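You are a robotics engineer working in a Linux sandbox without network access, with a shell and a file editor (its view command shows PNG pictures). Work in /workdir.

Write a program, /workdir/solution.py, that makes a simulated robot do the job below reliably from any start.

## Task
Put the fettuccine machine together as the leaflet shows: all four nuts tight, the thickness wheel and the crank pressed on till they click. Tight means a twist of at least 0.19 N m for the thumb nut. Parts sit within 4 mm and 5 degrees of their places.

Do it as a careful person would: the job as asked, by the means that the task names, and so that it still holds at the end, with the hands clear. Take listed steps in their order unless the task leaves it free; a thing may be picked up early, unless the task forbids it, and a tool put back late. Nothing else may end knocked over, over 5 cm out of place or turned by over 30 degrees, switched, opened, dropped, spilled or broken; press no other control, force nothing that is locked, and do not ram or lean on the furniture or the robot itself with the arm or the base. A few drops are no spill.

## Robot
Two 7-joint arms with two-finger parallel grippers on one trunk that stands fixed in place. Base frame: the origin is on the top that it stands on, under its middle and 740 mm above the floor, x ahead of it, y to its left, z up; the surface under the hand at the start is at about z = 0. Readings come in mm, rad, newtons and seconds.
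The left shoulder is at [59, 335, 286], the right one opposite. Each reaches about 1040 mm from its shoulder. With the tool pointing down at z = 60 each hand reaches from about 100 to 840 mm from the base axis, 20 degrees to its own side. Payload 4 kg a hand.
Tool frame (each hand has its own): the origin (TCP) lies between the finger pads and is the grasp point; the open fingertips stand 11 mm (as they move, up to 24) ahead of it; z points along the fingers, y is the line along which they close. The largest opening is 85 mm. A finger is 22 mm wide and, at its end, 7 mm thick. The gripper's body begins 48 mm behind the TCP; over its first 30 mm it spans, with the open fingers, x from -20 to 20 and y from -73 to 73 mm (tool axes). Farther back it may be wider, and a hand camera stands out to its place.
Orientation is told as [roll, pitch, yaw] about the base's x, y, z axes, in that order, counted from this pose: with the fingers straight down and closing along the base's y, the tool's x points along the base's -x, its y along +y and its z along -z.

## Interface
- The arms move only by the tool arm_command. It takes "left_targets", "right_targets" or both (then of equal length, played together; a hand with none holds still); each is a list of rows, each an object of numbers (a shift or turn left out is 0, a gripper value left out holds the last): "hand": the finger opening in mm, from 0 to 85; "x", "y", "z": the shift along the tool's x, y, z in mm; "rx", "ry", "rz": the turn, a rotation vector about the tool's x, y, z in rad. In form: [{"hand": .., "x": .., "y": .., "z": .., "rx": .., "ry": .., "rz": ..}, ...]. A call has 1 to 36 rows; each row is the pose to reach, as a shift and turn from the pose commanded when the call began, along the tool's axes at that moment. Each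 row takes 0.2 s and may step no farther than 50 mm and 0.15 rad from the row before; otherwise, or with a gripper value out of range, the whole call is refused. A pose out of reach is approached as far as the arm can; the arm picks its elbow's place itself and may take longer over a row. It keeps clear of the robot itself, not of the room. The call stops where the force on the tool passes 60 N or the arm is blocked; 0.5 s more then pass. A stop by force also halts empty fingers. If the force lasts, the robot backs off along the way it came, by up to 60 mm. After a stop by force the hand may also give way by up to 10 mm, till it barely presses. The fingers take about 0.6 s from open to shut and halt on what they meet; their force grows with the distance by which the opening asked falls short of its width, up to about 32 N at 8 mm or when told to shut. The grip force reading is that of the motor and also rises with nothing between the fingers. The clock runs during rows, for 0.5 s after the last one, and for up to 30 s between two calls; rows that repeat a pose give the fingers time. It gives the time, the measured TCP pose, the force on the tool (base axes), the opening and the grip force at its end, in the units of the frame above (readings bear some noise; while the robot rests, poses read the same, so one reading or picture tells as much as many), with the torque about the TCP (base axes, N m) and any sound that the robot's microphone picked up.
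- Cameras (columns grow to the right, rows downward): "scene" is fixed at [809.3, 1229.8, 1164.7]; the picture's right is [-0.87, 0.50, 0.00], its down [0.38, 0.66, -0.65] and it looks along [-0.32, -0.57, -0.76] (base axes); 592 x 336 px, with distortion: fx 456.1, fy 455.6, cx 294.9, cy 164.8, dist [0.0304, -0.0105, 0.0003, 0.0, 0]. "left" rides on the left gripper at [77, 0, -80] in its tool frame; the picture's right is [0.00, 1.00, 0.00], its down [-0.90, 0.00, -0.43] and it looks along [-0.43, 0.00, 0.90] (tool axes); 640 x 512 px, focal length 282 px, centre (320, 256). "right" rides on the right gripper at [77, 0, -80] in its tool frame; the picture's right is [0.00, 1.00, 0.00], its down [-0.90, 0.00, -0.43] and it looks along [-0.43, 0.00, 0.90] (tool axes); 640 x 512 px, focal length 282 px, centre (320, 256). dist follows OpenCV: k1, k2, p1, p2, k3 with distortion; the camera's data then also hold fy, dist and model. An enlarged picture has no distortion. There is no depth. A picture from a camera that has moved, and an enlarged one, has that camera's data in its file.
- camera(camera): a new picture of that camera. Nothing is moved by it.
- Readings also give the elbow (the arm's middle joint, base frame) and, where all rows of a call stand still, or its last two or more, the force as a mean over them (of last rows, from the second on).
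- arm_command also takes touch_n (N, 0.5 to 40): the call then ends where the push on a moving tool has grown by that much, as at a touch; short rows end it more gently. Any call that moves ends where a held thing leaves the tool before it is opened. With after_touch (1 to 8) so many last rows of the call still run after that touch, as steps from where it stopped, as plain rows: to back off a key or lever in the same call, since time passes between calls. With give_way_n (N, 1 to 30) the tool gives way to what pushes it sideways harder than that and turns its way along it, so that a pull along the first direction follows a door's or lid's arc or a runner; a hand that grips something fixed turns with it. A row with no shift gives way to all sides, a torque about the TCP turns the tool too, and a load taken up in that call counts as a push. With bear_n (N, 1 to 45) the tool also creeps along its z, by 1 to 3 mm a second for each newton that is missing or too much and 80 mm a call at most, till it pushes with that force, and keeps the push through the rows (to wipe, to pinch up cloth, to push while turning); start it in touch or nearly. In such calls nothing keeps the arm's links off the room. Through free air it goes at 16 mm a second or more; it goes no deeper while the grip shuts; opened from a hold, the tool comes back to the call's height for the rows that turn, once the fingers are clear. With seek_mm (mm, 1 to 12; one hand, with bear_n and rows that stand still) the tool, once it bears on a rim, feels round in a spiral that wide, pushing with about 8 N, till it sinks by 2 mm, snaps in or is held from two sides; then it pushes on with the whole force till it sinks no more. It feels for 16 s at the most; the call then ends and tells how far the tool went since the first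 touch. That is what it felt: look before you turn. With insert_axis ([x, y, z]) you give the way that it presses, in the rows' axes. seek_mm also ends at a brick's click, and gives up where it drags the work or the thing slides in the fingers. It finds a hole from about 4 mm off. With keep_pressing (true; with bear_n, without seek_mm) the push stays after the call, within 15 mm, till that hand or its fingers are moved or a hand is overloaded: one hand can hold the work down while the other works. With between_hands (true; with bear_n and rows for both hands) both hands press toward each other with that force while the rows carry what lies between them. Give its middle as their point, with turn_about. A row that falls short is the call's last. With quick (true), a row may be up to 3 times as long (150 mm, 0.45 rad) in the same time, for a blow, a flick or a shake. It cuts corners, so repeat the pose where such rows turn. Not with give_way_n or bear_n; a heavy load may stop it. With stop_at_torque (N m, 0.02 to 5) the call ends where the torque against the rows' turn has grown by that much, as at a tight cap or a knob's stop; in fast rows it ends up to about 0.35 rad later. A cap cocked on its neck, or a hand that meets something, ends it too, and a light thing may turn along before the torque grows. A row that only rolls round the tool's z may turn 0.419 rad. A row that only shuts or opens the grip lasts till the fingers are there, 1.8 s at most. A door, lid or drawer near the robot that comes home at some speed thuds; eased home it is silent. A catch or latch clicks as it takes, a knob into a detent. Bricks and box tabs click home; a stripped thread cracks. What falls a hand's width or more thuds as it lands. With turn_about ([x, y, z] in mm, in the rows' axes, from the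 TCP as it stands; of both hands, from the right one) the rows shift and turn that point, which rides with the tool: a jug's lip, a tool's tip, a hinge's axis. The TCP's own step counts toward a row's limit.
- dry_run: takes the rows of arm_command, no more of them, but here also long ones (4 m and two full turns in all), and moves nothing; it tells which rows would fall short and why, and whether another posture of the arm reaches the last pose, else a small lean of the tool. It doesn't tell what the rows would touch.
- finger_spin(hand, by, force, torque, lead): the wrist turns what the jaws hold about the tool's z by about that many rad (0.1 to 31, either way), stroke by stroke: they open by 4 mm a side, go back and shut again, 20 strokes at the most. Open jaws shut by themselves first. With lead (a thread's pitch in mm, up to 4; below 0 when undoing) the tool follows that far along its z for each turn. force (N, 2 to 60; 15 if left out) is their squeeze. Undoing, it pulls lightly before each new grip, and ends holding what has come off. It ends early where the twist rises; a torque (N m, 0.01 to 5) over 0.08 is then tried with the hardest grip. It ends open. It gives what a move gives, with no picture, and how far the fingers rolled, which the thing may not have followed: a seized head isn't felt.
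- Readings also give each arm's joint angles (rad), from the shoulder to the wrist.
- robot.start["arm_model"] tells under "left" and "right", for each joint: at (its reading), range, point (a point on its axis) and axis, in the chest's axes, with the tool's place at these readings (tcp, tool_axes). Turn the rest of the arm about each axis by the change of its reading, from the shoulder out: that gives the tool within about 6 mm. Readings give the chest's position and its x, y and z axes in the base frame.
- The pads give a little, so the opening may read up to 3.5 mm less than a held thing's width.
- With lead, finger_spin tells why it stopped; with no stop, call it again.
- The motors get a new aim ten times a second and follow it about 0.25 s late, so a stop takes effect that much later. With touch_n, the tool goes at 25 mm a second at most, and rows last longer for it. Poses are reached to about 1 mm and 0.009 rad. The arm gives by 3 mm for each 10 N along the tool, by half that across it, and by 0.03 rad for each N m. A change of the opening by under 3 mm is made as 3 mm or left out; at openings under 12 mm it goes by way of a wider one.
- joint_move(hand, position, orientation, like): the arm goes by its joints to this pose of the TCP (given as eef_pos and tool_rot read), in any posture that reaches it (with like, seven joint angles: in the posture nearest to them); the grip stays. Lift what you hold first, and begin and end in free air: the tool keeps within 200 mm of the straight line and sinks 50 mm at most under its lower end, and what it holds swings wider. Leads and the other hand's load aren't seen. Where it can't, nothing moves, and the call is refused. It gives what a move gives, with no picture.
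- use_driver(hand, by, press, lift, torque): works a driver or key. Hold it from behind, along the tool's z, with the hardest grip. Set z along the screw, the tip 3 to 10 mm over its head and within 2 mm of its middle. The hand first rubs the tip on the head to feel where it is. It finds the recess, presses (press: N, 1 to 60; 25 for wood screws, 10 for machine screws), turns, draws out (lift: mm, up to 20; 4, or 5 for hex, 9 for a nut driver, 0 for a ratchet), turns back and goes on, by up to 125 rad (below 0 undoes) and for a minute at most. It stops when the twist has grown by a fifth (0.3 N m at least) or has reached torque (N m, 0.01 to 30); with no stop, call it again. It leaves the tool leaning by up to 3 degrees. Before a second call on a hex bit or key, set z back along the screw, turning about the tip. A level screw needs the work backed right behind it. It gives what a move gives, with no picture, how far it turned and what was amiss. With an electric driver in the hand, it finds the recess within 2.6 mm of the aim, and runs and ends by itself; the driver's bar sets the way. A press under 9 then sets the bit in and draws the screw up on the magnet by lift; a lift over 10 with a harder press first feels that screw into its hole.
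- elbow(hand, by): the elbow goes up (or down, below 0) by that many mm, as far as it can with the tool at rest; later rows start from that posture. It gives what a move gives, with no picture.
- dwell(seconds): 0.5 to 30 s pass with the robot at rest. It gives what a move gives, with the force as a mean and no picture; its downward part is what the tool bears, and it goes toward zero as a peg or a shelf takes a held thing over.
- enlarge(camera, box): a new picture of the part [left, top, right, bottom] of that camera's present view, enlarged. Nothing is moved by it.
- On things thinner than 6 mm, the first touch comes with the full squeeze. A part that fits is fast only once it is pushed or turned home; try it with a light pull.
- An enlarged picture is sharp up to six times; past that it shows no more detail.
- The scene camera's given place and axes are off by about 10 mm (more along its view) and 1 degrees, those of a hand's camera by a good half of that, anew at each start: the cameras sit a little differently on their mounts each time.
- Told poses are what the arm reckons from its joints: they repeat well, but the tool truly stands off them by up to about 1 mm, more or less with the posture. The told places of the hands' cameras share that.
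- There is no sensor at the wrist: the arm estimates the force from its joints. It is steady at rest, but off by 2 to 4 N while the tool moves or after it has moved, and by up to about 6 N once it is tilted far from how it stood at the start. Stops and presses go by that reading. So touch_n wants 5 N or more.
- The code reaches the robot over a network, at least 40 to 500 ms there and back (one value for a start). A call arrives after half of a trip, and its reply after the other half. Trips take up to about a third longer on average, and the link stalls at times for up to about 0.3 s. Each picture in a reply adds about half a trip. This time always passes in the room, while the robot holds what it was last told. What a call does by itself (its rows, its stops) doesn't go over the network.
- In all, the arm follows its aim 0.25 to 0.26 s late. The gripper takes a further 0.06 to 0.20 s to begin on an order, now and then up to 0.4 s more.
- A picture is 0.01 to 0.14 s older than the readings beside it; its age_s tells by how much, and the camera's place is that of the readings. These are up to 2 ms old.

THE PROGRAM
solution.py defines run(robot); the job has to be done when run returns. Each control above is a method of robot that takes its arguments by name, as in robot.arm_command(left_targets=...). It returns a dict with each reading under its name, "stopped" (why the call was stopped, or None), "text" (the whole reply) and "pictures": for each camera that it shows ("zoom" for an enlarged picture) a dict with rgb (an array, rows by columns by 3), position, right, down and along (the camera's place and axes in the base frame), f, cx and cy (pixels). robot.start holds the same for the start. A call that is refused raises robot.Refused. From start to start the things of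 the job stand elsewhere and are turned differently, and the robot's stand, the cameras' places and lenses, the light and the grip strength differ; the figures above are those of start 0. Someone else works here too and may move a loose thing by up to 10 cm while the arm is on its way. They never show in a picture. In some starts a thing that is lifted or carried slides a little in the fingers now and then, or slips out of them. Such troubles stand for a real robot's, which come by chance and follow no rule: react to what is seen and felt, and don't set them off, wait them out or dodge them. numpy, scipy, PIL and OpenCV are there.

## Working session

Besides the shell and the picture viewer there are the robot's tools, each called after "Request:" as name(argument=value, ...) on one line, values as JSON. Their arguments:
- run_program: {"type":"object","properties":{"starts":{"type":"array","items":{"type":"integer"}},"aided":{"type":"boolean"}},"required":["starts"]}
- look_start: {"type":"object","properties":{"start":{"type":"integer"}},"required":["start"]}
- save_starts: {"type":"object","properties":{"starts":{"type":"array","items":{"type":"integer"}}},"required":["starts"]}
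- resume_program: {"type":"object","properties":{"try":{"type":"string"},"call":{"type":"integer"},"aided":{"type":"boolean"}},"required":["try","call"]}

Start 0 reads:
time: 0.0
left_eef_pos: [380.9, 489.2, 342.4]
left_tool_rot: [-0.002, -0.002, 0.003]
left_ft_force: [0.0, 0.0, 0.0]
left_wrist_torque: [0.0, 0.0, 0.0]
left_gripper_width: 85.3
left_grasp_force: 0.1
left_joint angles: [-0.122, 0.11, 0.391, 1.632, -0.044, 1.407, -2.628]
left_elbow: [108.1, 342.1, 703.9]
right_eef_pos: [372.4, 49.7, 262.9]
right_tool_rot: [0.0, 0.002, 0.0]
right_ft_force: [0.0, 0.0, 0.0]
right_wrist_torque: [0.0, 0.0, 0.0]
right_gripper_width: 85.3
right_grasp_force: 0.1
right_joint angles: [0.881, 0.469, 0.005, 1.388, -0.003, 1.286, 2.265]
right_elbow: [185.0, -185.9, 661.0]
chest position: [0.1, -0.1, 285.9]
chest axes: [[1.0, -0.0002, 0.0], [0.0002, 1.0, 0.0], [0.0, 0.0, 1.0]]
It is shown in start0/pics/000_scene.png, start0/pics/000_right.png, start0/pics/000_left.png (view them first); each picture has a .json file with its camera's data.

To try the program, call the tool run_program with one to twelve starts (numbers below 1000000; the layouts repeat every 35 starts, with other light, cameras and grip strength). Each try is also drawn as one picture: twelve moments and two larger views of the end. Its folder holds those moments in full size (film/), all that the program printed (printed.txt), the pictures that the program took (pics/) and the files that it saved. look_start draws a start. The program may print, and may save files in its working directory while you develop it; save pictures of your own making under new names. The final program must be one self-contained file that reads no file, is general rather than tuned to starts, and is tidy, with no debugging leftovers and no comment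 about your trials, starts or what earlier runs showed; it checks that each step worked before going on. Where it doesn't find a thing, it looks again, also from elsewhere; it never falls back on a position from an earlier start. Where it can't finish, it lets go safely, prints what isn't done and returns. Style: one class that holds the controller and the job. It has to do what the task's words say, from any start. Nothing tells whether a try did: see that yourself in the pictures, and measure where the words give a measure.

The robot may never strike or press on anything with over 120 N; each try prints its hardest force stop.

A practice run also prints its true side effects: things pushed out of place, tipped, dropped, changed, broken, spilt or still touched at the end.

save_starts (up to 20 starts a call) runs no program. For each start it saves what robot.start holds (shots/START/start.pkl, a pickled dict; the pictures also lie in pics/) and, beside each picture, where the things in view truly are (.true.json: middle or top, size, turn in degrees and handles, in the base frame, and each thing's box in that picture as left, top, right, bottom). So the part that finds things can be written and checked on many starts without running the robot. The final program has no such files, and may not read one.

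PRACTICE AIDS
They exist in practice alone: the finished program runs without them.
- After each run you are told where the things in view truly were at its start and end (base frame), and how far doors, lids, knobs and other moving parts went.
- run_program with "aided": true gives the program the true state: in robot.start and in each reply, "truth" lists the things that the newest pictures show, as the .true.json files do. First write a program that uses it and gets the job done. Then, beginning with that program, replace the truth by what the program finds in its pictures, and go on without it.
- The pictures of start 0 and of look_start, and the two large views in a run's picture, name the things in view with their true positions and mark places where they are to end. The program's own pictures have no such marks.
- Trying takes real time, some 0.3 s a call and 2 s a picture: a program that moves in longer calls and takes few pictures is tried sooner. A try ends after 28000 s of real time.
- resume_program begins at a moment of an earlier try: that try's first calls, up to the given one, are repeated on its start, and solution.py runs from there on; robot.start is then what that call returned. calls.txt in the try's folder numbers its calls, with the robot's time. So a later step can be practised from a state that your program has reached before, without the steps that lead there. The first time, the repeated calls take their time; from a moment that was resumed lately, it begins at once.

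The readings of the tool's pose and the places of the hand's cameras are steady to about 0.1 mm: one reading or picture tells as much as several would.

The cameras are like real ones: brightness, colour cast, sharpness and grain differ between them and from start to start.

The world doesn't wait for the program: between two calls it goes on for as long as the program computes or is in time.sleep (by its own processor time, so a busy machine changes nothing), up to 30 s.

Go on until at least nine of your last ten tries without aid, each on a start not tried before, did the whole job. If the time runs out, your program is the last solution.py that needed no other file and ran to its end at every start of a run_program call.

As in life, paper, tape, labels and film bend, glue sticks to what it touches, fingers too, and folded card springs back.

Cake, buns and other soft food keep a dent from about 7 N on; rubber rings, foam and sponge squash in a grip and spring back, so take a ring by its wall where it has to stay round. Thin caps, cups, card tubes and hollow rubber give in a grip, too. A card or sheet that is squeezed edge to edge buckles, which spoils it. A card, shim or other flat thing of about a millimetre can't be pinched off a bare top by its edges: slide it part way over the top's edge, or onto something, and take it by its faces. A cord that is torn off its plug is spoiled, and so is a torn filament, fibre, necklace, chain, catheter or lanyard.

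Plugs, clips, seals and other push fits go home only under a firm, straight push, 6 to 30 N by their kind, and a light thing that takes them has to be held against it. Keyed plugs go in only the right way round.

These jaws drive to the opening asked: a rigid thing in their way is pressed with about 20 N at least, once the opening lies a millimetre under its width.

```bash
cd /workdir; ls -laR . | head -50; cat start0/pics/*.json
```

```text
.:
total 16
drwxr-xr-x  4 agent agent 4096 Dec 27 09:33 .
drwxr-xr-x 22 root  root  4096 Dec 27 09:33 ..
drwxr-xr-x  2 agent agent 4096 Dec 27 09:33 pics
drwxr-xr-x  3 agent agent 4096 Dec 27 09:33 start0

./pics:
total 8
drwxr-xr-x 2 agent agent 4096 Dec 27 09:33 .
drwxr-xr-x 4 agent agent 4096 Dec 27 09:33 ..

./start0:
total 12
drwxr-xr-x 3 agent agent 4096 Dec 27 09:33 .
drwxr-xr-x 4 agent agent 4096 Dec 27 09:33 ..
drwxr-xr-x 2 agent agent 4096 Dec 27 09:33 pics

./start0/pics:
total 1224
drwxr-xr-x 2 agent agent   4096 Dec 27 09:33 .
drwxr-xr-x 3 agent agent   4096 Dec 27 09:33 ..
-rw-r--r-- 1 agent agent    194 Jan  1  1970 000_left.json
-rw-r--r-- 1 agent agent 499193 Jan  1  1970 000_left.png
-rw-r--r-- 1 agent agent    192 Jan  1  1970 000_right.json
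-rw-r--r-- 1 agent agent 380746 Jan  1  1970 000_right.png
-rw-r--r-- 1 agent agent    272 Jan  1  1970 000_scene.json
-rw-r--r-- 1 agent agent 351513 Jan  1  1970 000_scene.png
{"position": [304.2, 488.9, 422.6], "right": [-0.0034, 1.0, -0.0019], "down": [0.9015, 0.0039, 0.4328], "along": [0.4328, -0.0003, -0.9015], "f": 281.6, "cx": 320.0, "cy": 256.0, "age_s": 0.113}{"position": [296.0, 50.4, 343.0], "right": [0.0001, 1.0, -0.0008], "down": [0.9027, 0.0003, 0.4304], "along": [0.4304, -0.0007, -0.9027], "f": 281.6, "cx": 320.0, "cy": 256.0, "age_s": 0.093}{"position": [809.3, 1229.8, 1164.7], "right": [-0.8684, 0.4959, 0.0], "down": [0.3761, 0.6585, -0.6519], "along": [-0.3233, -0.5661, -0.7583], "f": 456.1, "cx": 294.9, "cy": 164.8, "fy": 455.6, "dist": [0.0304, -0.0105, 0.0003, 0.0, 0], "model": "radial", "age_s": 0.097}
```

View /workdir/start0/pics/000_scene.png

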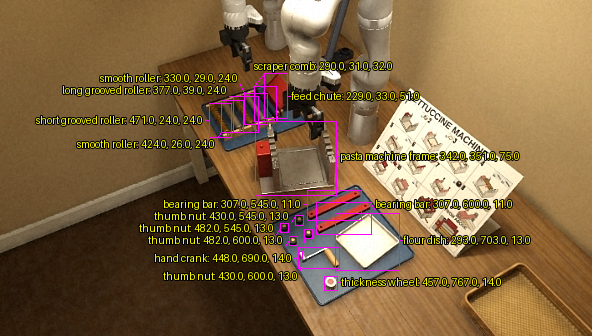

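View /workdir/start0/pics/000_right.png

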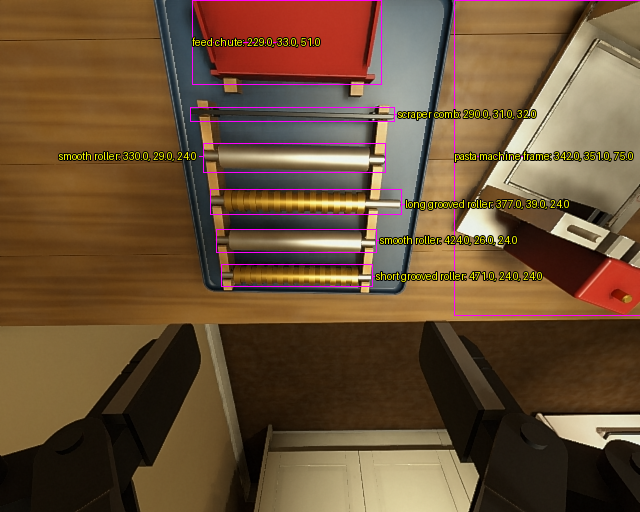

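View /workdir/start0/pics/000_left.png

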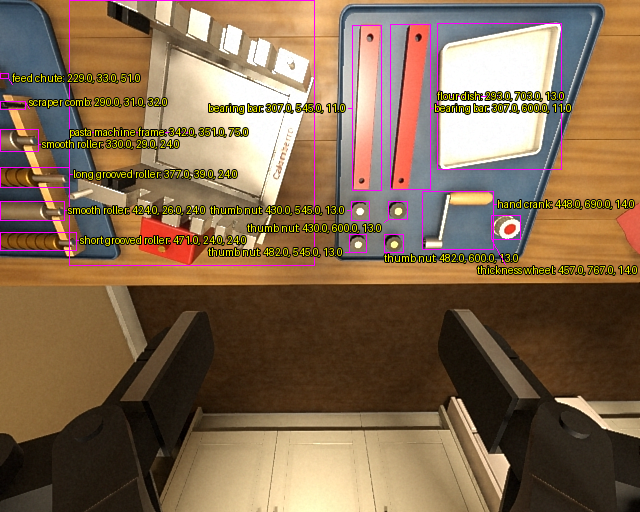

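Request:
save_starts(starts=[0,1,2,3,4,5,6,7,8,9,10,11,12,13,14,15,16,17,18,19])

```text
shots/0: start.pkl, pics/000_scene.true.json, pics/000_right.true.json, pics/000_left.true.json
shots/1: start.pkl, pics/000_scene.true.json, pics/000_right.true.json, pics/000_left.true.json
shots/2: start.pkl, pics/000_scene.true.json, pics/000_right.true.json, pics/000_left.true.json
shots/3: start.pkl, pics/000_scene.true.json, pics/000_right.true.json, pics/000_left.true.json
shots/4: start.pkl, pics/000_scene.true.json, pics/000_right.true.json, pics/000_left.true.json
shots/5: start.pkl, pics/000_scene.true.json, pics/000_right.true.json, pics/000_left.true.json
shots/6: start.pkl, pics/000_scene.true.json, pics/000_right.true.json, pics/000_left.true.json
shots/7: start.pkl, pics/000_scene.true.json, pics/000_right.true.json, pics/000_left.true.json
shots/8: start.pkl, pics/000_scene.true.json, pics/000_right.true.json, pics/000_left.true.json
shots/9: start.pkl, pics/000_scene.true.json, pics/000_right.true.json, pics/000_left.true.json
shots/10: start.pkl, pics/000_scene.true.json, pics/000_right.true.json, pics/000_left.true.json
shots/11: start.pkl, pics/000_scene.true.json, pics/000_right.true.json, pics/000_left.true.json
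shots/12: start.pkl, pics/000_scene.true.json, pics/000_right.true.json, pics/000_left.true.json
shots/13: start.pkl, pics/000_scene.true.json, pics/000_right.true.json, pics/000_left.true.json
shots/14: start.pkl, pics/000_scene.true.json, pics/000_right.true.json, pics/000_left.true.json
shots/15: start.pkl, pics/000_scene.true.json, pics/000_right.true.json, pics/000_left.true.json
shots/16: start.pkl, pics/000_scene.true.json, pics/000_right.true.json, pics/000_left.true.json
shots/17: start.pkl, pics/000_scene.true.json, pics/000_right.true.json, pics/000_left.true.json
shots/18: start.pkl, pics/000_scene.true.json, pics/000_right.true.json, pics/000_left.true.json
shots/19: start.pkl, pics/000_scene.true.json, pics/000_right.true.json, pics/000_left.true.json
```

```bash
cd /workdir; nproc; free -g; python3 -c "import cv2,scipy,numpy,sys;print(cv2.__version__,scipy.__version__,numpy.__version__,sys.version)"; pip list 2>/dev/null | head -60
```

```text
2
               total        used        free      shared  buff/cache   available
Mem:               3           0           3           0           0           3
Swap:              0           0           0
4.12.0 1.16.1 2.3.5 3.13.15 (main, Aug  5 2026, 12:25:43) [GCC 15.3.0]
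```

Request:
save_starts(starts=[20,21,22,23,24,25,26,27,28,29,30,31,32,33,34])

```text
shots/20: start.pkl, pics/000_scene.true.json, pics/000_right.true.json, pics/000_left.true.json
shots/21: start.pkl, pics/000_scene.true.json, pics/000_right.true.json, pics/000_left.true.json
shots/22: start.pkl, pics/000_scene.true.json, pics/000_right.true.json, pics/000_left.true.json
shots/23: start.pkl, pics/000_scene.true.json, pics/000_right.true.json, pics/000_left.true.json
shots/24: start.pkl, pics/000_scene.true.json, pics/000_right.true.json, pics/000_left.true.json
shots/25: start.pkl, pics/000_scene.true.json, pics/000_right.true.json, pics/000_left.true.json
shots/26: start.pkl, pics/000_scene.true.json, pics/000_right.true.json, pics/000_left.true.json
shots/27: start.pkl, pics/000_scene.true.json, pics/000_right.true.json, pics/000_left.true.json
shots/28: start.pkl, pics/000_scene.true.json, pics/000_right.true.json, pics/000_left.true.json
shots/29: start.pkl, pics/000_scene.true.json, pics/000_right.true.json, pics/000_left.true.json
shots/30: start.pkl, pics/000_scene.true.json, pics/000_right.true.json, pics/000_left.true.json
shots/31: start.pkl, pics/000_scene.true.json, pics/000_right.true.json, pics/000_left.true.json
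shots/32: start.pkl, pics/000_scene.true.json, pics/000_right.true.json, pics/000_left.true.json
shots/33: start.pkl, pics/000_scene.true.json, pics/000_right.true.json, pics/000_left.true.json
shots/34: start.pkl, pics/000_scene.true.json, pics/000_right.true.json, pics/000_left.true.json
```

```bash
cd /workdir; ls shots/0 shots/0/pics; cat shots/0/pics/000_scene.true.json; echo; python3 -c "
import pickle
s=pickle.load(open('shots/0/start.pkl','rb'))
for k,v in s.items():
    if k=='pictures':
        for c,p in v.items(): print(c,{a:(b if a!='rgb' else b.shape) for a,b in p.items()})
    else: print(k,':',v)
"
```

```text
shots/0:
pics
start.pkl

shots/0/pics:
000_left.json
000_left.png
000_left.true.json
000_right.json
000_right.png
000_right.true.json
000_scene.json
000_scene.png
000_scene.true.json
{"time_s": 0.0, "things": [{"name": "pasta machine frame", "centre": [342.0, 351.0, 75.0], "size": [238.0, 190.0, 150.0], "yaw": 159.0, "tilt": 0, "foot_top_z": [0.0, 150.0], "box": [255, 121, 336, 195]}, {"name": "long grooved roller", "centre": [377.0, 39.0, 24.0], "size": [25.0, 25.0, 211.0], "yaw": 174.0, "tilt": 90, "foot_top_z": [12.0, 36.0], "box": [233, 96, 258, 132]}, {"name": "short grooved roller", "centre": [471.0, 24.0, 24.0], "size": [25.0, 25.0, 188.0], "yaw": 173.0, "tilt": 90, "foot_top_z": [12.0, 36.0], "box": [209, 103, 231, 137]}, {"name": "smooth roller", "centre": [424.0, 26.0, 24.0], "size": [25.0, 25.0, 188.0], "yaw": 173.0, "tilt": 90, "foot_top_z": [12.0, 36.0], "box": [221, 100, 243, 132]}, {"name": "smooth roller", "centre": [330.0, 29.0, 24.0], "size": [25.0, 25.0, 188.0], "yaw": 173.0, "tilt": 90, "foot_top_z": [12.0, 36.0], "box": [244, 93, 267, 124]}, {"name": "scraper comb", "centre": [290.0, 31.0, 32.0], "size": [188.0, 8.0, 26.0], "yaw":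 88.0, "tilt": 0, "foot_top_z": [19.0, 45.0], "box": [254, 86, 276, 121]}, {"name": "feed chute", "centre": [229.0, 33.0, 51.0], "size": [150.0, 59.0, 90.0], "yaw": 88.0, "tilt": 2, "foot_top_z": [5.0, 97.0], "box": [264, 73, 287, 118]}, {"name": "flour dish", "centre": [293.0, 703.0, 13.0], "size": [130.0, 140.0, 18.0], "yaw": 99.0, "tilt": 0, "foot_top_z": [4.0, 22.0], "box": [335, 213, 399, 270]}, {"name": "bearing bar", "centre": [307.0, 545.0, 11.0], "size": [22.0, 184.0, 14.0], "yaw": 90.0, "tilt": 0, "foot_top_z": [4.0, 18.0], "box": [307, 190, 361, 220]}, {"name": "bearing bar", "centre": [307.0, 600.0, 11.0], "size": [22.0, 184.0, 14.0], "yaw": 90.0, "tilt": 0, "foot_top_z": [4.0, 18.0], "box": [316, 202, 371, 234]}, {"name": "thumb nut", "centre": [430.0, 545.0, 13.0], "size": [25.0, 25.0, 17.0], "yaw": 90.0, "tilt": 0, "foot_top_z": [4.0, 21.0], "box": [295, 215, 303, 225]}, {"name": "thumb nut", "centre": [430.0, 600.0, 13.0], "size": [25.0, 25.0, 17.0], "yaw": 90.0, "tilt": 0, "foot_top_z": [4.0, 21.0], "box": [304, 229, 312, 238]}, {"name": "thumb nut", "centre": [482.0, 545.0, 13.0], "size": [25.0, 25.0, 17.0], "yaw": 90.0, "tilt": 0, "foot_top_z": [4.0, 21.0], "box": [280, 223, 288, 232]}, {"name": "thumb nut", "centre": [482.0, 600.0, 13.0], "size": [25.0, 25.0, 17.0], "yaw": 90.0, "tilt": 0, "foot_top_z": [4.0, 21.0], "box": [289, 236, 297, 245]}, {"name": "thickness wheel", "centre": [457.0, 767.0, 14.0], "size": [31.0, 31.0, 20.0], "yaw": 90.0, "tilt": 0, "foot_top_z": [4.0, 24.0], "box": [324, 276, 337, 290]}, {"name": "hand crank", "centre": [448.0, 690.0, 14.0], "size": [89.0, 19.0, 84.0], "yaw": 180.0, "tilt": 90, "foot_top_z": [4.0, 23.0], "box": [298, 247, 339, 268]}]}
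stopped : None
text : time: 0.0
left_eef_pos: [380.9, 489.2, 342.4]
left_tool_rot: [-0.002, -0.002, 0.003]
left_ft_force: [0.0, 0.0, 0.0]
left_wrist_torque: [0.0, 0.0, 0.0]
left_gripper_width: 85.3
left_grasp_force: 0.1
left_joint angles: [-0.122, 0.11, 0.391, 1.632, -0.044, 1.407, -2.628]
left_elbow: [108.1, 342.1, 703.9]
right_eef_pos: [372.4, 49.7, 262.9]
right_tool_rot: [0.0, 0.002, 0.0]
right_ft_force: [0.0, 0.0, 0.0]
right_wrist_torque: [0.0, 0.0, 0.0]
right_gripper_width: 85.3
right_grasp_force: 0.1
right_joint angles: [0.881, 0.469, 0.005, 1.388, -0.003, 1.286, 2.265]
right_elbow: [185.0, -185.9, 661.0]
chest position: [0.1, -0.1, 285.9]
chest axes: [[1.0, -0.0002, 0.0], [0.0002, 1.0, 0.0], [0.0, 0.0, 1.0]]
time : 0.0
left_eef_pos : [380.9, 489.2, 342.4]
left_tool_rot : [-0.002, -0.002, 0.003]
left_ft_force : [0.0, 0.0, 0.0]
left_wrist_torque : [0.0, 0.0, 0.0]
left_gripper_width : 85.3
left_grasp_force : 0.1
left_joint angles : [-0.122, 0.11, 0.391, 1.632, -0.044, 1.407, -2.628]
left_elbow : [108.1, 342.1, 703.9]
right_eef_pos : [372.4, 49.7, 262.9]
right_tool_rot : [0.0, 0.002, 0.0]
right_ft_force : [0.0, 0.0, 0.0]
right_wrist_torque : [0.0, 0.0, 0.0]
right_gripper_width : 85.3
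right_grasp_force : 0.1
right_joint angles : [0.881, 0.469, 0.005, 1.388, -0.003, 1.286, 2.265]
right_elbow : [185.0, -185.9, 661.0]
chest position : [0.1, -0.1, 285.9]
chest axes : [[1.0, -0.0002, 0.0], [0.0002, 1.0, 0.0], [0.0, 0.0, 1.0]]
scene {'position': array([ 809.3, 1229.8, 1164.7]), 'right': array([-0.8684,  0.4959,  0.    ]), 'down': array([ 0.3761,  0.6585, -0.6519]), 'along': array([-0.3233, -0.5661, -0.7583]), 'f': 456.1, 'cx': 294.9, 'cy': 164.8, 'fy': 455.6, 'dist': array([ 0.0304, -0.0105,  0.0003,  0.    ,  0.    ]), 'model': 'radial', 'age_s': 0.097, 'rgb': (336, 592, 3)}
right {'position': array([296. ,  50.4, 343. ]), 'right': array([ 1.e-04,  1.e+00, -8.e-04]), 'down': array([9.027e-01, 3.000e-04, 4.304e-01]), 'along': array([ 4.304e-01, -7.000e-04, -9.027e-01]), 'f': 281.6, 'cx': 320.0, 'cy': 256.0, 'age_s': 0.093, 'rgb': (512, 640, 3)}
left {'position': array([304.2, 488.9, 422.6]), 'right': array([-0.0034,  1.    , -0.0019]), 'down': array([0.9015, 0.0039, 0.4328]), 'along': array([ 4.328e-01, -3.000e-04, -9.015e-01]), 'f': 281.6, 'cx': 320.0, 'cy': 256.0, 'age_s': 0.113, 'rgb': (512, 640, 3)}
arm_model : {'left': {'at': [-0.12252, 0.11065, 0.39008, 1.63258, -0.04381, 1.40639, -2.62759], 'range': [[-3.05433, 3.05433], [-2.19911, 2.19911], [-3.05433, 3.05433], [0.03491, 2.53073], [-3.05433, 3.05433], [-2.04204, 2.04204], [-3.05433, 3.05433]], 'point': [[60.0, 330.0, -128.3], [59.3, 335.3, 0.0], [81.6, 344.5, 209.1], [107.8, 341.8, 418.0], [289.6, 437.9, 383.6], [380.5, 489.5, 366.3], [380.8, 489.2, 198.9]], 'axis': [[0.0, 0.0, -1.0], [-0.1222, 0.9925, 0.0], [0.1096, 0.0135, 0.9939], [-0.4881, 0.8718, 0.042], [0.8574, 0.488, -0.1633], [-0.4948, 0.869, -0.0013], [0.001, -0.0009, -1.0]], 'slides': [False, False, False, False, False, False, False], 'tcp':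 [380.9, 489.0, 56.8], 'tool_axes': [[-1.0, -0.0036, -0.001], [-0.0036, 1.0, -0.0009], [0.001, -0.0009, -1.0]]}, 'right': {'at': [0.88226, 0.46984, 0.00471, 1.38666, -0.00349, 1.28578, 2.26491], 'range': [[-3.05433, 3.05433], [-2.19911, 2.19911], [-3.05433, 3.05433], [0.03491, 2.53073], [-3.05433, 3.05433], [-2.04204, 2.04204], [-3.05433, 3.05433]], 'point': [[60.0, -330.0, -128.3], [64.2, -333.4, 0.0], [129.6, -263.9, 187.6], [185.2, -186.3, 375.2], [308.2, -28.4, 316.4], [373.0, 49.8, 286.5], [372.6, 50.0, 119.1]], 'axis': [[0.0, 0.0, 1.0], [-0.7721, 0.6355, 0.0], [-0.2877, -0.3496, -0.8916], [-0.7694, 0.6387, -0.0022], [-0.6133, -0.7378, 0.2819], [-0.7688, 0.6395, 0.0012], [0.0014, -0.0001, 1.0]], 'slides': [False, False, False, False, False, False, False], 'tcp': [372.4, 50.0, -23.0], 'tool_axes': [[-1.0, -0.0003, 0.0014], [-0.0003, 1.0, 0.0001], [-0.0014, 0.0001, -1.0]]}}
```

```bash
cd /workdir; mkdir -p tools tmp; cat > tools/montage.py <<'E'
import sys, cv2, numpy as np
def montage(files,out,cols=3,w=None,labels=None):
    ims=[cv2.imread(f) if isinstance(f,str) else f for f in files]
    if w: ims=[cv2.resize(i,(w,int(i.shape[0]*w/i.shape[1])),interpolation=cv2.INTER_AREA if w<i.shape[1] else cv2.INTER_CUBIC) for i in ims]
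    H=max(i.shape[0] for i in ims); W=max(i.shape[1] for i in ims)
    rows=(len(ims)+cols-1)//cols
    M=np.zeros((rows*H,cols*W,3),np.uint8)
    for k,i in enumerate(ims):
        M[k//cols*H:k//cols*H+i.shape[0],k%cols*W:k%cols*W+i.shape[1]]=i
        t=labels[k] if labels else (files[k][-32:] if isinstance(files[k],str) else str(k))
        cv2.putText(M,t,(k%cols*W+3,k//cols*H+14),0,0.45,(0,255,0),1)
    cv2.imwrite(out,M)
if __name__=='__main__':
    montage(sys.argv[4:],sys.argv[1],int(sys.argv[2]),int(sys.argv[3]) or None)
E
python3 tools/montage.py tmp/m1.png 3 0 $(for i in 0 1 2 3 4 5 6 7 8 9 10 11; do echo shots/$i/pics/000_scene.png; done)
python3 - <<'E'
import json,pickle
for s in range(35):
    T={}
    th=json.load(open(f'/workdir/shots/{s}/pics/000_scene.true.json'))['things']
    st=pickle.load(open(f'/workdir/shots/{s}/start.pkl','rb'))
    print(s,len(th),st['left_eef_pos'],st['right_eef_pos'],st['pictures']['scene']['position'],st['pictures']['scene']['rgb'].shape,st['pictures']['left']['f'],st['chest position'])
    for t in th:
        if t['name'] in('pasta machine frame','feed chute','flour dish','hand crank','long grooved roller'): print('    ',t['name'],t['centre'],t['size'],t['yaw'])
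E
```

```text
0 16 [380.9, 489.2, 342.4] [372.4, 49.7, 262.9] [ 809.3 1229.8 1164.7] (336, 592, 3) 281.6 [0.1, -0.1, 285.9]
     pasta machine frame [342.0, 351.0, 75.0] [238.0, 190.0, 150.0] 159.0
     long grooved roller [377.0, 39.0, 24.0] [25.0, 25.0, 211.0] 174.0
     feed chute [229.0, 33.0, 51.0] [150.0, 59.0, 90.0] 88.0
     flour dish [293.0, 703.0, 13.0] [130.0, 140.0, 18.0] 99.0
     hand crank [448.0, 690.0, 14.0] [89.0, 19.0, 84.0] 180.0
1 16 [380.4, 526.6, 363.7] [376.2, 3.4, 375.6] [ 940.7 1046.9 1263.9] (336, 592, 3) 281.6 [-0.0, -0.0, 285.8]
     pasta machine frame [375.0, 344.0, 75.0] [238.0, 190.0, 150.0] 105.0
     long grooved roller [359.0, 17.0, 24.0] [25.0, 25.0, 211.0] 169.0
     feed chute [211.0, 22.0, 51.0] [150.0, 59.0, 90.0] 84.0
     flour dish [290.0, 722.0, 13.0] [130.0, 140.0, 18.0] 90.0
     hand crank [448.0, 690.0, 14.0] [89.0, 19.0, 84.0] 180.0
2 16 [374.9, 540.7, 370.6] [373.0, 48.1, 353.9] [1146.1 1086.3 1064.7] (336, 592, 3) 281.6 [0.1, -0.1, 285.7]
     pasta machine frame [392.0, 327.0, 75.0] [238.0, 190.0, 150.0] -173.0
     long grooved roller [366.0, 21.0, 24.0] [25.0, 25.0, 211.0] 177.0
     feed chute [219.0, 5.0, 51.0] [150.0, 59.0, 90.0] 92.0
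     flour dish [290.0, 722.0, 13.0] [130.0, 140.0, 18.0] 90.0
     hand crank [448.0, 690.0, 14.0] [89.0, 19.0, 84.0] 180.0
3 16 [344.5, 523.9, 358.0] [376.2, 6.9, 383.5] [ 745.3 1152.8  715.5] (336, 592, 3) 281.6 [-0.1, 0.0, 285.7]
     pasta machine frame [368.0, 341.0, 75.0] [238.0, 190.0, 150.0] -11.0
     long grooved roller [382.0, 25.0, 24.0] [25.0, 25.0, 211.0] 176.0
     feed chute [234.0, 13.0, 51.0] [150.0, 59.0, 90.0] 90.0
     flour dish [290.0, 722.0, 13.0] [130.0, 140.0, 18.0] 90.0
     hand crank [448.0, 690.0, 14.0] [89.0, 19.0, 84.0] 180.0
4 16 [384.9, 544.9, 308.4] [375.8, 20.4, 262.9] [779.2 993.  845.4] (336, 592, 3) 281.6 [-0.0, 0.1, 285.8]
     pasta machine frame [313.0, 305.0, 75.0] [238.0, 190.0, 150.0] -88.0
     long grooved roller [342.0, -26.0, 24.0] [25.0, 25.0, 211.0] 167.0
     feed chute [194.0, -15.0, 51.0] [150.0, 59.0, 90.0] 81.0
     flour dish [240.0, 672.0, 13.0] [130.0, 140.0, 18.0] 90.0
     hand crank [398.0, 640.0, 14.0] [89.0, 19.0, 84.0] 180.0
5 16 [440.0, 609.6, 293.6] [375.7, 21.2, 313.7] [1289.7 1095.4  893.6] (336, 592, 3) 281.6 [0.0, -0.1, 285.7]
     pasta machine frame [416.0, 339.0, 75.0] [238.0, 190.0, 150.0] 70.0
     long grooved roller [363.0, 8.0, 24.0] [25.0, 25.0, 211.0] 166.0
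     feed chute [215.0, 20.0, 51.0] [150.0, 59.0, 90.0] 81.0
     flour dish [294.0, 722.0, 13.0] [130.0, 140.0, 18.0] 89.0
     hand crank [452.0, 687.0, 14.0] [89.0, 19.0, 84.0] 179.0
6 16 [385.3, 454.6, 384.4] [452.1, 84.0, 262.9] [877.9 814.  774.5] (336, 592, 3) 281.6 [0.1, 0.0, 285.9]
     pasta machine frame [270.0, 247.0, 75.0] [238.0, 190.0, 150.0] -65.0
     long grooved roller [275.0, -64.0, 24.0] [25.0, 25.0, 211.0] 175.0
     feed chute [127.0, -75.0, 51.0] [150.0, 59.0, 90.0] 90.0
     flour dish [190.0, 622.0, 13.0] [130.0, 140.0, 18.0] 90.0
     hand crank [348.0, 590.0, 14.0] [89.0, 19.0, 84.0] 180.0
7 16 [384.5, 495.3, 358.1] [375.8, 10.0, 286.1] [ 825.8 -356.8  756.4] (336, 592, 3) 281.6 [0.1, 0.1, 285.7]
     pasta machine frame [290.0, 289.0, 75.0] [238.0, 190.0, 150.0] -174.0
     long grooved roller [337.0, -20.0, 24.0] [25.0, 25.0, 211.0] 168.0
     feed chute [189.0, -12.0, 51.0] [150.0, 59.0, 90.0] 82.0
     flour dish [247.0, 650.0, 13.0] [130.0, 140.0, 18.0] -174.0
     hand crank [398.0, 640.0, 14.0] [89.0, 19.0, 84.0] 180.0
8 16 [381.8, 537.5, 364.2] [372.3, 54.6, 325.2] [ 828.9 1039.1  731.2] (336, 592, 3) 281.6 [-0.1, 0.1, 285.8]
     pasta machine frame [340.0, 343.0, 75.0] [238.0, 190.0, 150.0] -12.0
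     long grooved roller [359.0, 35.0, 24.0] [25.0, 25.0, 211.0] 175.0
     feed chute [211.0, 26.0, 51.0] [150.0, 59.0, 90.0] 89.0
     flour dish [290.0, 722.0, 13.0] [130.0, 140.0, 18.0] 90.0
     hand crank [448.0, 690.0, 14.0] [89.0, 19.0, 84.0] 180.0
9 16 [414.7, 471.3, 332.0] [375.7, 13.5, 283.8] [930.8 941.3 798.6] (336, 592, 3) 281.6 [0.0, -0.0, 286.0]
     pasta machine frame [379.0, 338.0, 75.0] [238.0, 190.0, 150.0] 32.0
     long grooved roller [365.0, 6.0, 24.0] [25.0, 25.0, 211.0] 169.0
     feed chute [217.0, 13.0, 51.0] [150.0, 59.0, 90.0] 83.0
     flour dish [272.0, 696.0, 13.0] [130.0, 140.0, 18.0] -88.0
     hand crank [448.0, 690.0, 14.0] [89.0, 19.0, 84.0] 180.0
10 16 [171.0, 662.4, 376.0] [376.2, 1.9, 368.0] [688.8 834.5 953.8] (336, 592, 3) 281.6 [0.0, -0.1, 285.7]
     pasta machine frame [266.0, 337.0, 75.0] [238.0, 190.0, 150.0] 113.0
     long grooved roller [274.0, 7.0, 24.0] [25.0, 25.0, 211.0] 169.0
     feed chute [126.0, 13.0, 51.0] [150.0, 59.0, 90.0] 83.0
     flour dish [179.0, 712.0, 13.0] [130.0, 140.0, 18.0] -172.0
     hand crank [348.0, 690.0, 14.0] [89.0, 19.0, 84.0] 180.0
11 16 [377.9, 438.7, 388.5] [370.4, 66.5, 263.2] [787.2 863.7 893.7] (336, 592, 3) 281.6 [-0.1, -0.0, 285.9]
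     pasta machine frame [311.0, 289.0, 75.0] [238.0, 190.0, 150.0] 174.0
     long grooved roller [289.0, -23.0, 24.0] [25.0, 25.0, 211.0] 177.0
     feed chute [141.0, -38.0, 51.0] [150.0, 59.0, 90.0] 92.0
     flour dish [190.0, 672.0, 13.0] [130.0, 140.0, 18.0] 90.0
     hand crank [348.0, 640.0, 14.0] [89.0, 19.0, 84.0] 180.0
12 16 [373.8, 439.4, 375.7] [375.2, 28.0, 262.2] [985.9 972.  723.2] (336, 592, 3) 281.6 [0.1, 0.0, 285.8]
     pasta machine frame [363.0, 366.0, 75.0] [238.0, 190.0, 150.0] -16.0
     long grooved roller [378.0, 29.0, 24.0] [25.0, 25.0, 211.0] 176.0
     feed chute [230.0, 16.0, 51.0] [150.0, 59.0, 90.0] 91.0
     flour dish [276.0, 726.0, 13.0] [130.0, 140.0, 18.0] -94.0
     hand crank [448.0, 690.0, 14.0] [89.0, 19.0, 84.0] 180.0
13 16 [441.0, 471.6, 286.3] [372.6, 52.8, 294.1] [ 783.4 1020.3  892.9] (336, 592, 3) 281.6 [0.0, -0.0, 285.7]
     pasta machine frame [332.0, 386.0, 75.0] [238.0, 190.0, 150.0] -4.0
     long grooved roller [381.0, 42.0, 24.0] [25.0, 25.0, 211.0] 180.0
     feed chute [259.0, 82.0, 30.0] [150.0, 59.0, 90.0] -86.0
     flour dish [290.0, 722.0, 13.0] [130.0, 140.0, 18.0] 90.0
     hand crank [448.0, 690.0, 14.0] [89.0, 19.0, 84.0] 180.0
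14 16 [171.1, 662.2, 306.9] [375.4, 27.4, 262.6] [ 878.4 1352.6  849.2] (336, 592, 3) 281.6 [-0.2, 0.1, 285.8]
     pasta machine frame [297.0, 340.0, 75.0] [238.0, 190.0, 150.0] 126.0
     long grooved roller [284.0, 22.0, 24.0] [25.0, 25.0, 211.0] 174.0
     feed chute [136.0, 14.0, 51.0] [150.0, 59.0, 90.0] 88.0
     flour dish [190.0, 722.0, 13.0] [130.0, 140.0, 18.0] 90.0
     hand crank [348.0, 690.0, 14.0] [89.0, 19.0, 84.0] 180.0
15 16 [435.4, 567.6, 303.4] [372.2, 54.9, 357.4] [867.7 880.7 898.8] (336, 592, 3) 281.6 [0.0, -0.1, 285.6]
     pasta machine frame [271.0, 342.0, 75.0] [238.0, 190.0, 150.0] 165.0
     long grooved roller [387.0, 23.0, 24.0] [25.0, 25.0, 211.0] 162.0
     feed chute [241.0, 47.0, 51.0] [150.0, 59.0, 90.0] 76.0
     flour dish [290.0, 722.0, 13.0] [130.0, 140.0, 18.0] 90.0
     hand crank [448.0, 690.0, 14.0] [89.0, 19.0, 84.0] 180.0
16 16 [365.0, 510.2, 385.7] [368.7, 73.8, 322.8] [ 742.6 1445.5  915.3] (336, 592, 3) 281.6 [-0.1, 0.1, 285.9]
     pasta machine frame [351.0, 347.0, 75.0] [238.0, 190.0, 150.0] 173.0
     long grooved roller [385.0, 36.0, 24.0] [25.0, 25.0, 211.0] -177.0
     feed chute [241.0, 5.0, 51.0] [150.0, 59.0, 90.0] 98.0
     flour dish [290.0, 722.0, 13.0] [130.0, 140.0, 18.0] 90.0
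     hand crank [448.0, 690.0, 14.0] [89.0, 19.0, 84.0] 180.0
17 16 [390.9, 445.4, 391.0] [451.1, 88.3, 306.1] [ 896.9 -134.5  916.7] (336, 592, 3) 281.6 [-0.1, 0.0, 285.8]
     pasta machine frame [390.0, 340.0, 75.0] [238.0, 190.0, 150.0] -110.0
     long grooved roller [361.0, 19.0, 24.0] [25.0, 25.0, 211.0] 176.0
     feed chute [213.0, 7.0, 51.0] [150.0, 59.0, 90.0] 90.0
     flour dish [287.0, 723.0, 13.0] [130.0, 140.0, 18.0] 91.0
     hand crank [446.0, 693.0, 14.0] [89.0, 19.0, 84.0] -179.0
18 16 [379.7, 576.9, 330.0] [374.9, 30.4, 356.4] [ 718.1 1003.9  869.3] (336, 592, 3) 281.6 [-0.0, 0.1, 285.9]
     pasta machine frame [326.0, 376.0, 75.0] [238.0, 190.0, 150.0] 13.0
     long grooved roller [379.0, 24.0, 24.0] [25.0, 25.0, 211.0] 166.0
     feed chute [232.0, 37.0, 51.0] [150.0, 59.0, 90.0] 81.0
     flour dish [290.0, 722.0, 13.0] [130.0, 140.0, 18.0] 90.0
     hand crank [448.0, 690.0, 14.0] [89.0, 19.0, 84.0] 180.0
19 16 [409.6, 438.6, 351.2] [375.1, 26.7, 262.9] [ 923.6 1421.2  879.1] (336, 592, 3) 281.6 [0.3, 0.0, 285.8]
     pasta machine frame [435.0, 350.0, 75.0] [238.0, 190.0, 150.0] -106.0
     long grooved roller [357.0, 43.0, 24.0] [25.0, 25.0, 211.0] 178.0
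     feed chute [210.0, 25.0, 51.0] [150.0, 59.0, 90.0] 92.0
     flour dish [290.0, 722.0, 13.0] [130.0, 140.0, 18.0] 90.0
     hand crank [448.0, 690.0, 14.0] [89.0, 19.0, 84.0] 180.0
20 16 [479.1, 544.8, 321.8] [375.1, 23.2, 338.3] [875.2 941.4 793.9] (336, 592, 3) 281.6 [0.1, -0.1, 285.9]
     pasta machine frame [365.0, 297.0, 75.0] [238.0, 190.0, 150.0] 72.0
     long grooved roller [327.0, -40.0, 24.0] [25.0, 25.0, 211.0] 164.0
     feed chute [180.0, -21.0, 51.0] [150.0, 59.0, 90.0] 78.0
     flour dish [240.0, 671.0, 13.0] [130.0, 140.0, 18.0] 89.0
     hand crank [398.0, 637.0, 14.0] [89.0, 19.0, 84.0] 179.0
21 16 [358.8, 513.7, 363.1] [452.9, 80.0, 323.7] [726.8 832.6 983.8] (336, 592, 3) 281.6 [-0.1, 0.0, 285.8]
     pasta machine frame [318.0, 288.0, 75.0] [238.0, 190.0, 150.0] 17.0
     long grooved roller [322.0, -33.0, 24.0] [25.0, 25.0, 211.0] 173.0
     feed chute [182.0, 40.0, 51.0] [150.0, 59.0, 90.0] 84.0
     flour dish [240.0, 672.0, 13.0] [130.0, 140.0, 18.0] 90.0
     hand crank [398.0, 640.0, 14.0] [89.0, 19.0, 84.0] 180.0
22 16 [412.6, 427.4, 353.7] [373.0, 48.5, 291.5] [782.4 960.3 775.1] (336, 592, 3) 281.6 [0.1, 0.1, 285.9]
     pasta machine frame [257.0, 283.0, 75.0] [238.0, 190.0, 150.0] -9.0
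     long grooved roller [288.0, -37.0, 24.0] [25.0, 25.0, 211.0] 169.0
     feed chute [140.0, -31.0, 51.0] [150.0, 59.0, 90.0] 83.0
     flour dish [190.0, 672.0, 13.0] [130.0, 140.0, 18.0] 90.0
     hand crank [348.0, 640.0, 14.0] [89.0, 19.0, 84.0] 180.0
23 16 [399.7, 487.1, 312.8] [370.9, 63.5, 262.8] [1173.9  916.1 1150. ] (336, 592, 3) 281.6 [0.2, 0.1, 285.8]
     pasta machine frame [424.0, 329.0, 75.0] [238.0, 190.0, 150.0] 81.0
     long grooved roller [370.0, 0.0, 24.0] [25.0, 25.0, 211.0] 162.0
     feed chute [224.0, 23.0, 51.0] [150.0, 59.0, 90.0] 76.0
     flour dish [290.0, 722.0, 13.0] [130.0, 140.0, 18.0] 90.0
     hand crank [448.0, 690.0, 14.0] [89.0, 19.0, 84.0] 180.0
24 16 [428.7, 584.6, 333.7] [373.6, 42.3, 336.4] [ 874.6 1215.8 1030.6] (336, 592, 3) 281.6 [0.2, -0.1, 285.7]
     pasta machine frame [332.0, 331.0, 75.0] [238.0, 190.0, 150.0] 169.0
     long grooved roller [273.0, 38.0, 24.0] [25.0, 25.0, 211.0] 169.0
     feed chute [125.0, 44.0, 51.0] [150.0, 59.0, 90.0] 83.0
     flour dish [190.0, 722.0, 13.0] [130.0, 140.0, 18.0] 90.0
     hand crank [348.0, 690.0, 14.0] [89.0, 19.0, 84.0] 180.0
25 16 [400.3, 420.0, 361.6] [375.1, 25.5, 262.9] [ 433.6 1147.3  814. ] (336, 592, 3) 281.6 [0.1, 0.1, 285.8]
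     pasta machine frame [387.0, 328.0, 75.0] [238.0, 190.0, 150.0] -26.0
     long grooved roller [368.0, 15.0, 24.0] [25.0, 25.0, 211.0] 173.0
     feed chute [220.0, 11.0, 51.0] [150.0, 59.0, 90.0] 87.0
     flour dish [290.0, 722.0, 13.0] [130.0, 140.0, 18.0] 90.0
     hand crank [448.0, 690.0, 14.0] [89.0, 19.0, 84.0] 180.0
26 16 [448.0, 464.7, 373.1] [375.8, 20.3, 289.0] [ 985.9 1099.4 1055.2] (336, 592, 3) 281.6 [-0.1, 0.2, 285.8]
     pasta machine frame [289.0, 232.0, 75.0] [238.0, 190.0, 150.0] 14.0
     long grooved roller [286.0, -59.0, 24.0] [25.0, 25.0, 211.0] 176.0
     feed chute [138.0, -70.0, 51.0] [150.0, 59.0, 90.0] 90.0
     flour dish [190.0, 622.0, 13.0] [130.0, 140.0, 18.0] 90.0
     hand crank [348.0, 590.0, 14.0] [89.0, 19.0, 84.0] 180.0
27 16 [402.0, 481.0, 382.2] [376.1, 15.4, 354.8] [ 574.4  629.3 1164.8] (336, 592, 3) 281.6 [0.1, 0.2, 285.9]
     pasta machine frame [292.0, 293.0, 75.0] [238.0, 190.0, 150.0] -46.0
     long grooved roller [343.0, -47.0, 24.0] [25.0, 25.0, 211.0] 165.0
     feed chute [195.0, -31.0, 51.0] [150.0, 59.0, 90.0] 79.0
     flour dish [240.0, 672.0, 13.0] [130.0, 140.0, 18.0] 90.0
     hand crank [398.0, 640.0, 14.0] [89.0, 19.0, 84.0] 180.0
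28 16 [388.3, 442.1, 337.8] [459.4, 18.2, 359.7] [ 950.3 -234.9  699.3] (336, 592, 3) 281.6 [0.1, 0.0, 285.8]
     pasta machine frame [316.0, 338.0, 75.0] [238.0, 190.0, 150.0] -40.0
     long grooved roller [375.0, 19.0, 24.0] [25.0, 25.0, 211.0] 176.0
     feed chute [228.0, 6.0, 51.0] [150.0, 59.0, 90.0] 90.0
     flour dish [290.0, 722.0, 13.0] [130.0, 140.0, 18.0] 90.0
     hand crank [448.0, 690.0, 14.0] [89.0, 19.0, 84.0] 180.0
29 16 [421.7, 538.5, 375.2] [369.5, 71.5, 379.4] [804.7 -89.2 976.8] (336, 592, 3) 281.6 [-0.2, -0.0, 285.8]
     pasta machine frame [362.0, 345.0, 75.0] [238.0, 190.0, 150.0] -32.0
     long grooved roller [365.0, 34.0, 24.0] [25.0, 25.0, 211.0] 174.0
     feed chute [217.0, 26.0, 51.0] [150.0, 59.0, 90.0] 89.0
     flour dish [290.0, 722.0, 13.0] [130.0, 140.0, 18.0] 90.0
     hand crank [448.0, 690.0, 14.0] [89.0, 19.0, 84.0] 180.0
30 16 [433.5, 452.7, 388.9] [376.1, 4.5, 312.1] [ 488.4 1093.6  840.8] (336, 592, 3) 281.6 [0.1, -0.1, 285.7]
     pasta machine frame [289.0, 300.0, 75.0] [238.0, 190.0, 150.0] 111.0
     long grooved roller [264.0, -19.0, 24.0] [25.0, 25.0, 211.0] 178.0
     feed chute [117.0, -37.0, 51.0] [150.0, 59.0, 90.0] 92.0
     flour dish [190.0, 672.0, 13.0] [130.0, 140.0, 18.0] 90.0
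     hand crank [348.0, 640.0, 14.0] [89.0, 19.0, 84.0] 180.0
31 16 [389.7, 595.9, 321.0] [374.2, 35.6, 297.1] [806.  952.3 949. ] (336, 592, 3) 281.6 [0.0, -0.0, 285.8]
     pasta machine frame [370.0, 342.0, 75.0] [238.0, 190.0, 150.0] 98.0
     long grooved roller [364.0, 40.0, 24.0] [25.0, 25.0, 211.0] 171.0
     feed chute [216.0, 41.0, 51.0] [150.0, 59.0, 90.0] 85.0
     flour dish [290.0, 722.0, 13.0] [130.0, 140.0, 18.0] 90.0
     hand crank [448.0, 690.0, 14.0] [89.0, 19.0, 84.0] 180.0
32 16 [401.8, 478.4, 383.4] [376.4, 4.8, 380.0] [ 682.6 1190.4  716.2] (336, 592, 3) 281.6 [-0.1, -0.2, 285.8]
     pasta machine frame [343.0, 340.0, 75.0] [238.0, 190.0, 150.0] -21.0
     long grooved roller [375.0, 13.0, 24.0] [25.0, 25.0, 211.0] 166.0
     feed chute [175.0, 14.0, 6.0] [150.0, 59.0, 90.0] 82.0
     flour dish [290.0, 722.0, 13.0] [130.0, 140.0, 18.0] 90.0
     hand crank [448.0, 690.0, 14.0] [89.0, 19.0, 84.0] 180.0
33 16 [421.5, 464.5, 316.5] [376.4, 5.2, 296.3] [ 641.6 1252.5  689.9] (336, 592, 3) 281.6 [0.1, 0.0, 285.8]
     pasta machine frame [347.0, 343.0, 75.0] [238.0, 190.0, 150.0] -127.0
     long grooved roller [381.0, 21.0, 24.0] [25.0, 25.0, 211.0] 174.0
     feed chute [233.0, 13.0, 51.0] [150.0, 59.0, 90.0] 89.0
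     flour dish [290.0, 722.0, 13.0] [130.0, 140.0, 18.0] 90.0
     hand crank [448.0, 690.0, 14.0] [89.0, 19.0, 84.0] 180.0
34 16 [416.3, 620.0, 294.6] [374.2, 40.6, 262.6] [ 704.   255.8 1169.7] (336, 592, 3) 281.6 [-0.0, 0.1, 286.0]
     pasta machine frame [319.0, 296.0, 75.0] [238.0, 190.0, 150.0] -146.0
     long grooved roller [340.0, -25.0, 24.0] [25.0, 25.0, 211.0] 176.0
     feed chute [193.0, 11.0, 50.0] [150.0, 59.0, 90.0] 88.0
     flour dish [240.0, 672.0, 13.0] [130.0, 140.0, 18.0] 90.0
     hand crank [398.0, 640.0, 14.0] [89.0, 19.0, 84.0] 180.0
```

View /workdir/tmp/m1.png

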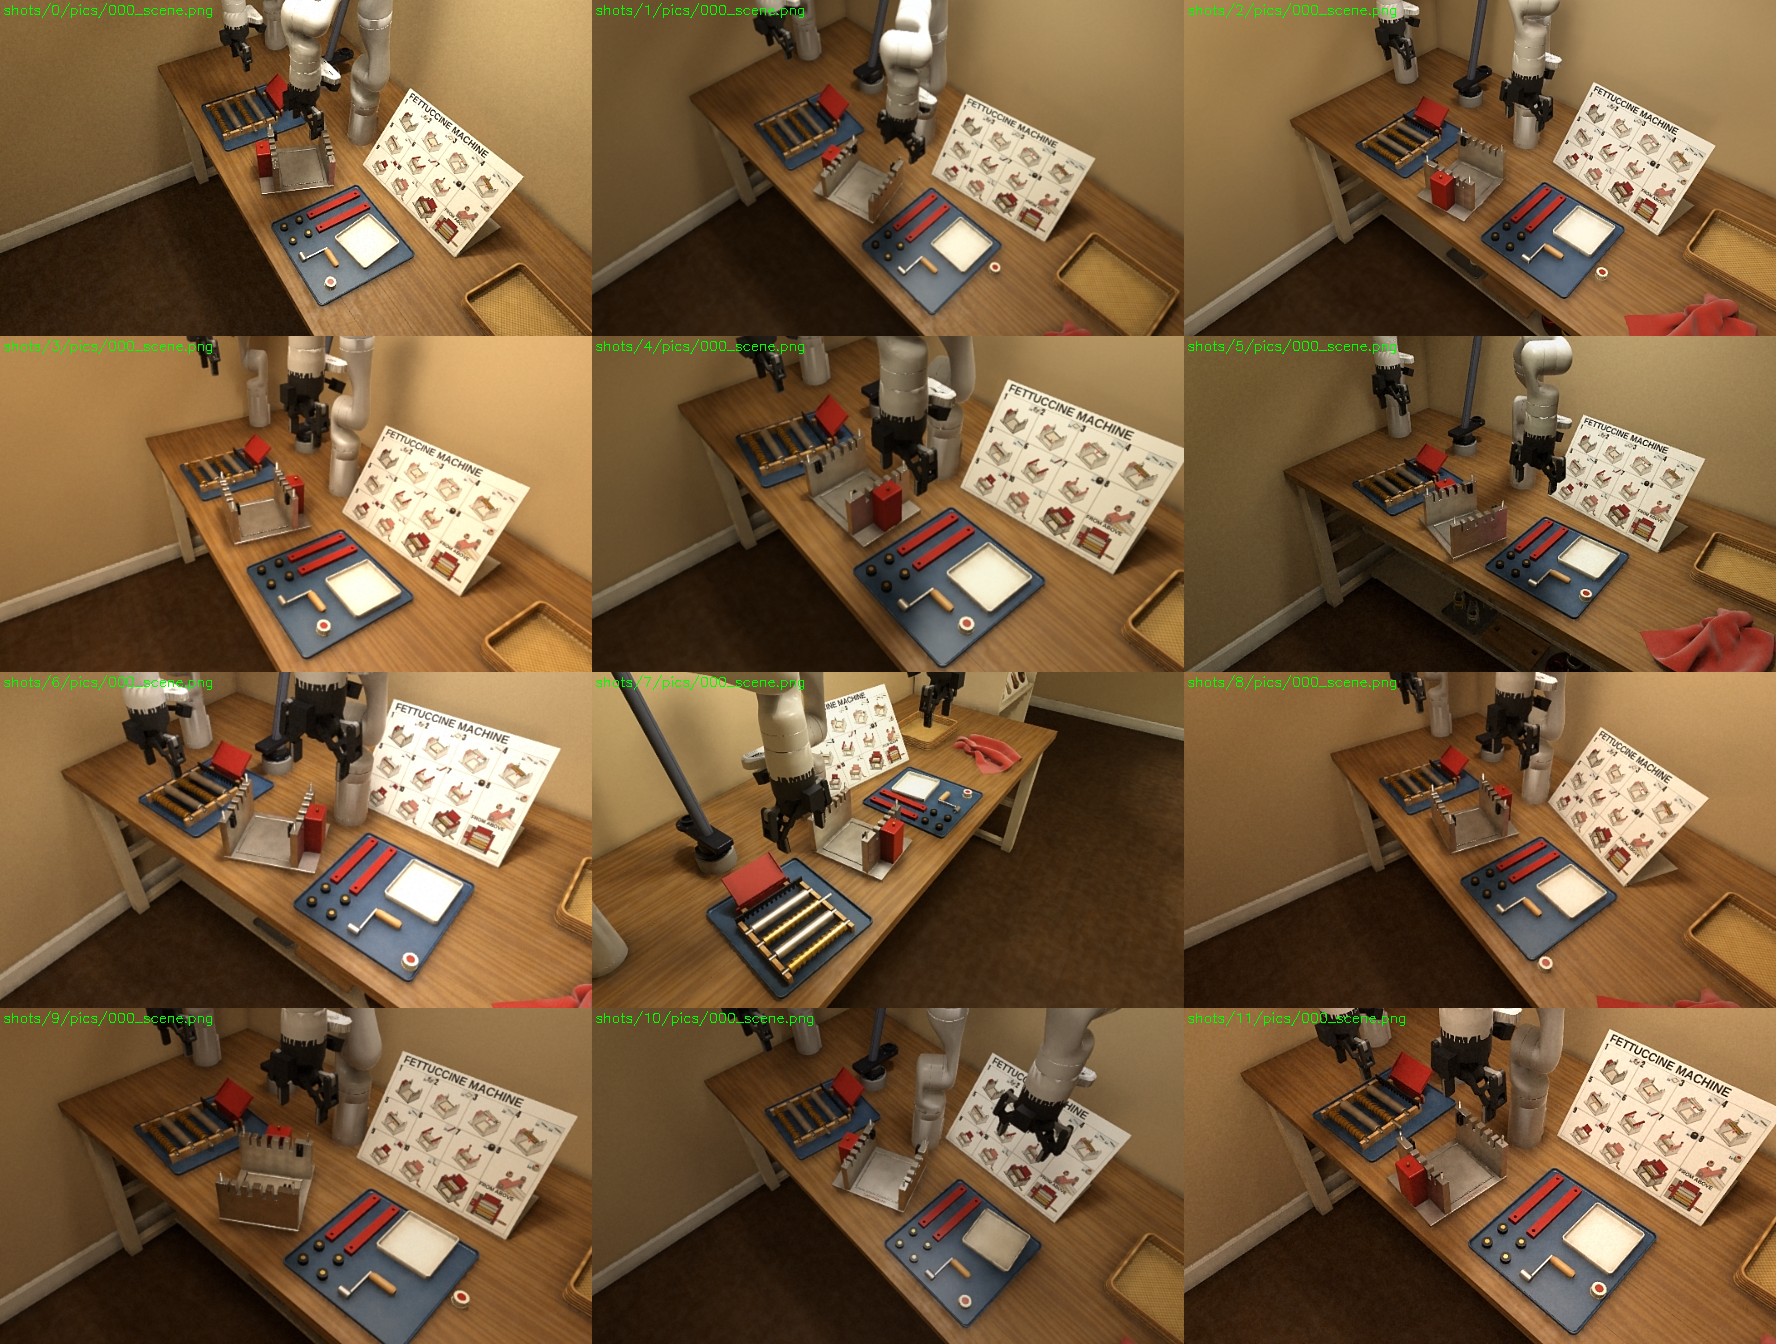

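```bash
cd /workdir; cat > solution.py <<'E'
import numpy as np, cv2
def run(robot):
    def z(name,cam,box):
        r=robot.enlarge(camera=cam,box=box)
        p=r['pictures']['zoom']
        print(name,p['rgb'].shape,{k:v for k,v in p.items() if k!='rgb'},r['text'])
    z('all','scene',[365,20,565,200])
    for y in (35,75,115):
        for x in (368,428,488):
            z('p','scene',[x,y,x+80,y+80])
E
```

```text
(no output)
```

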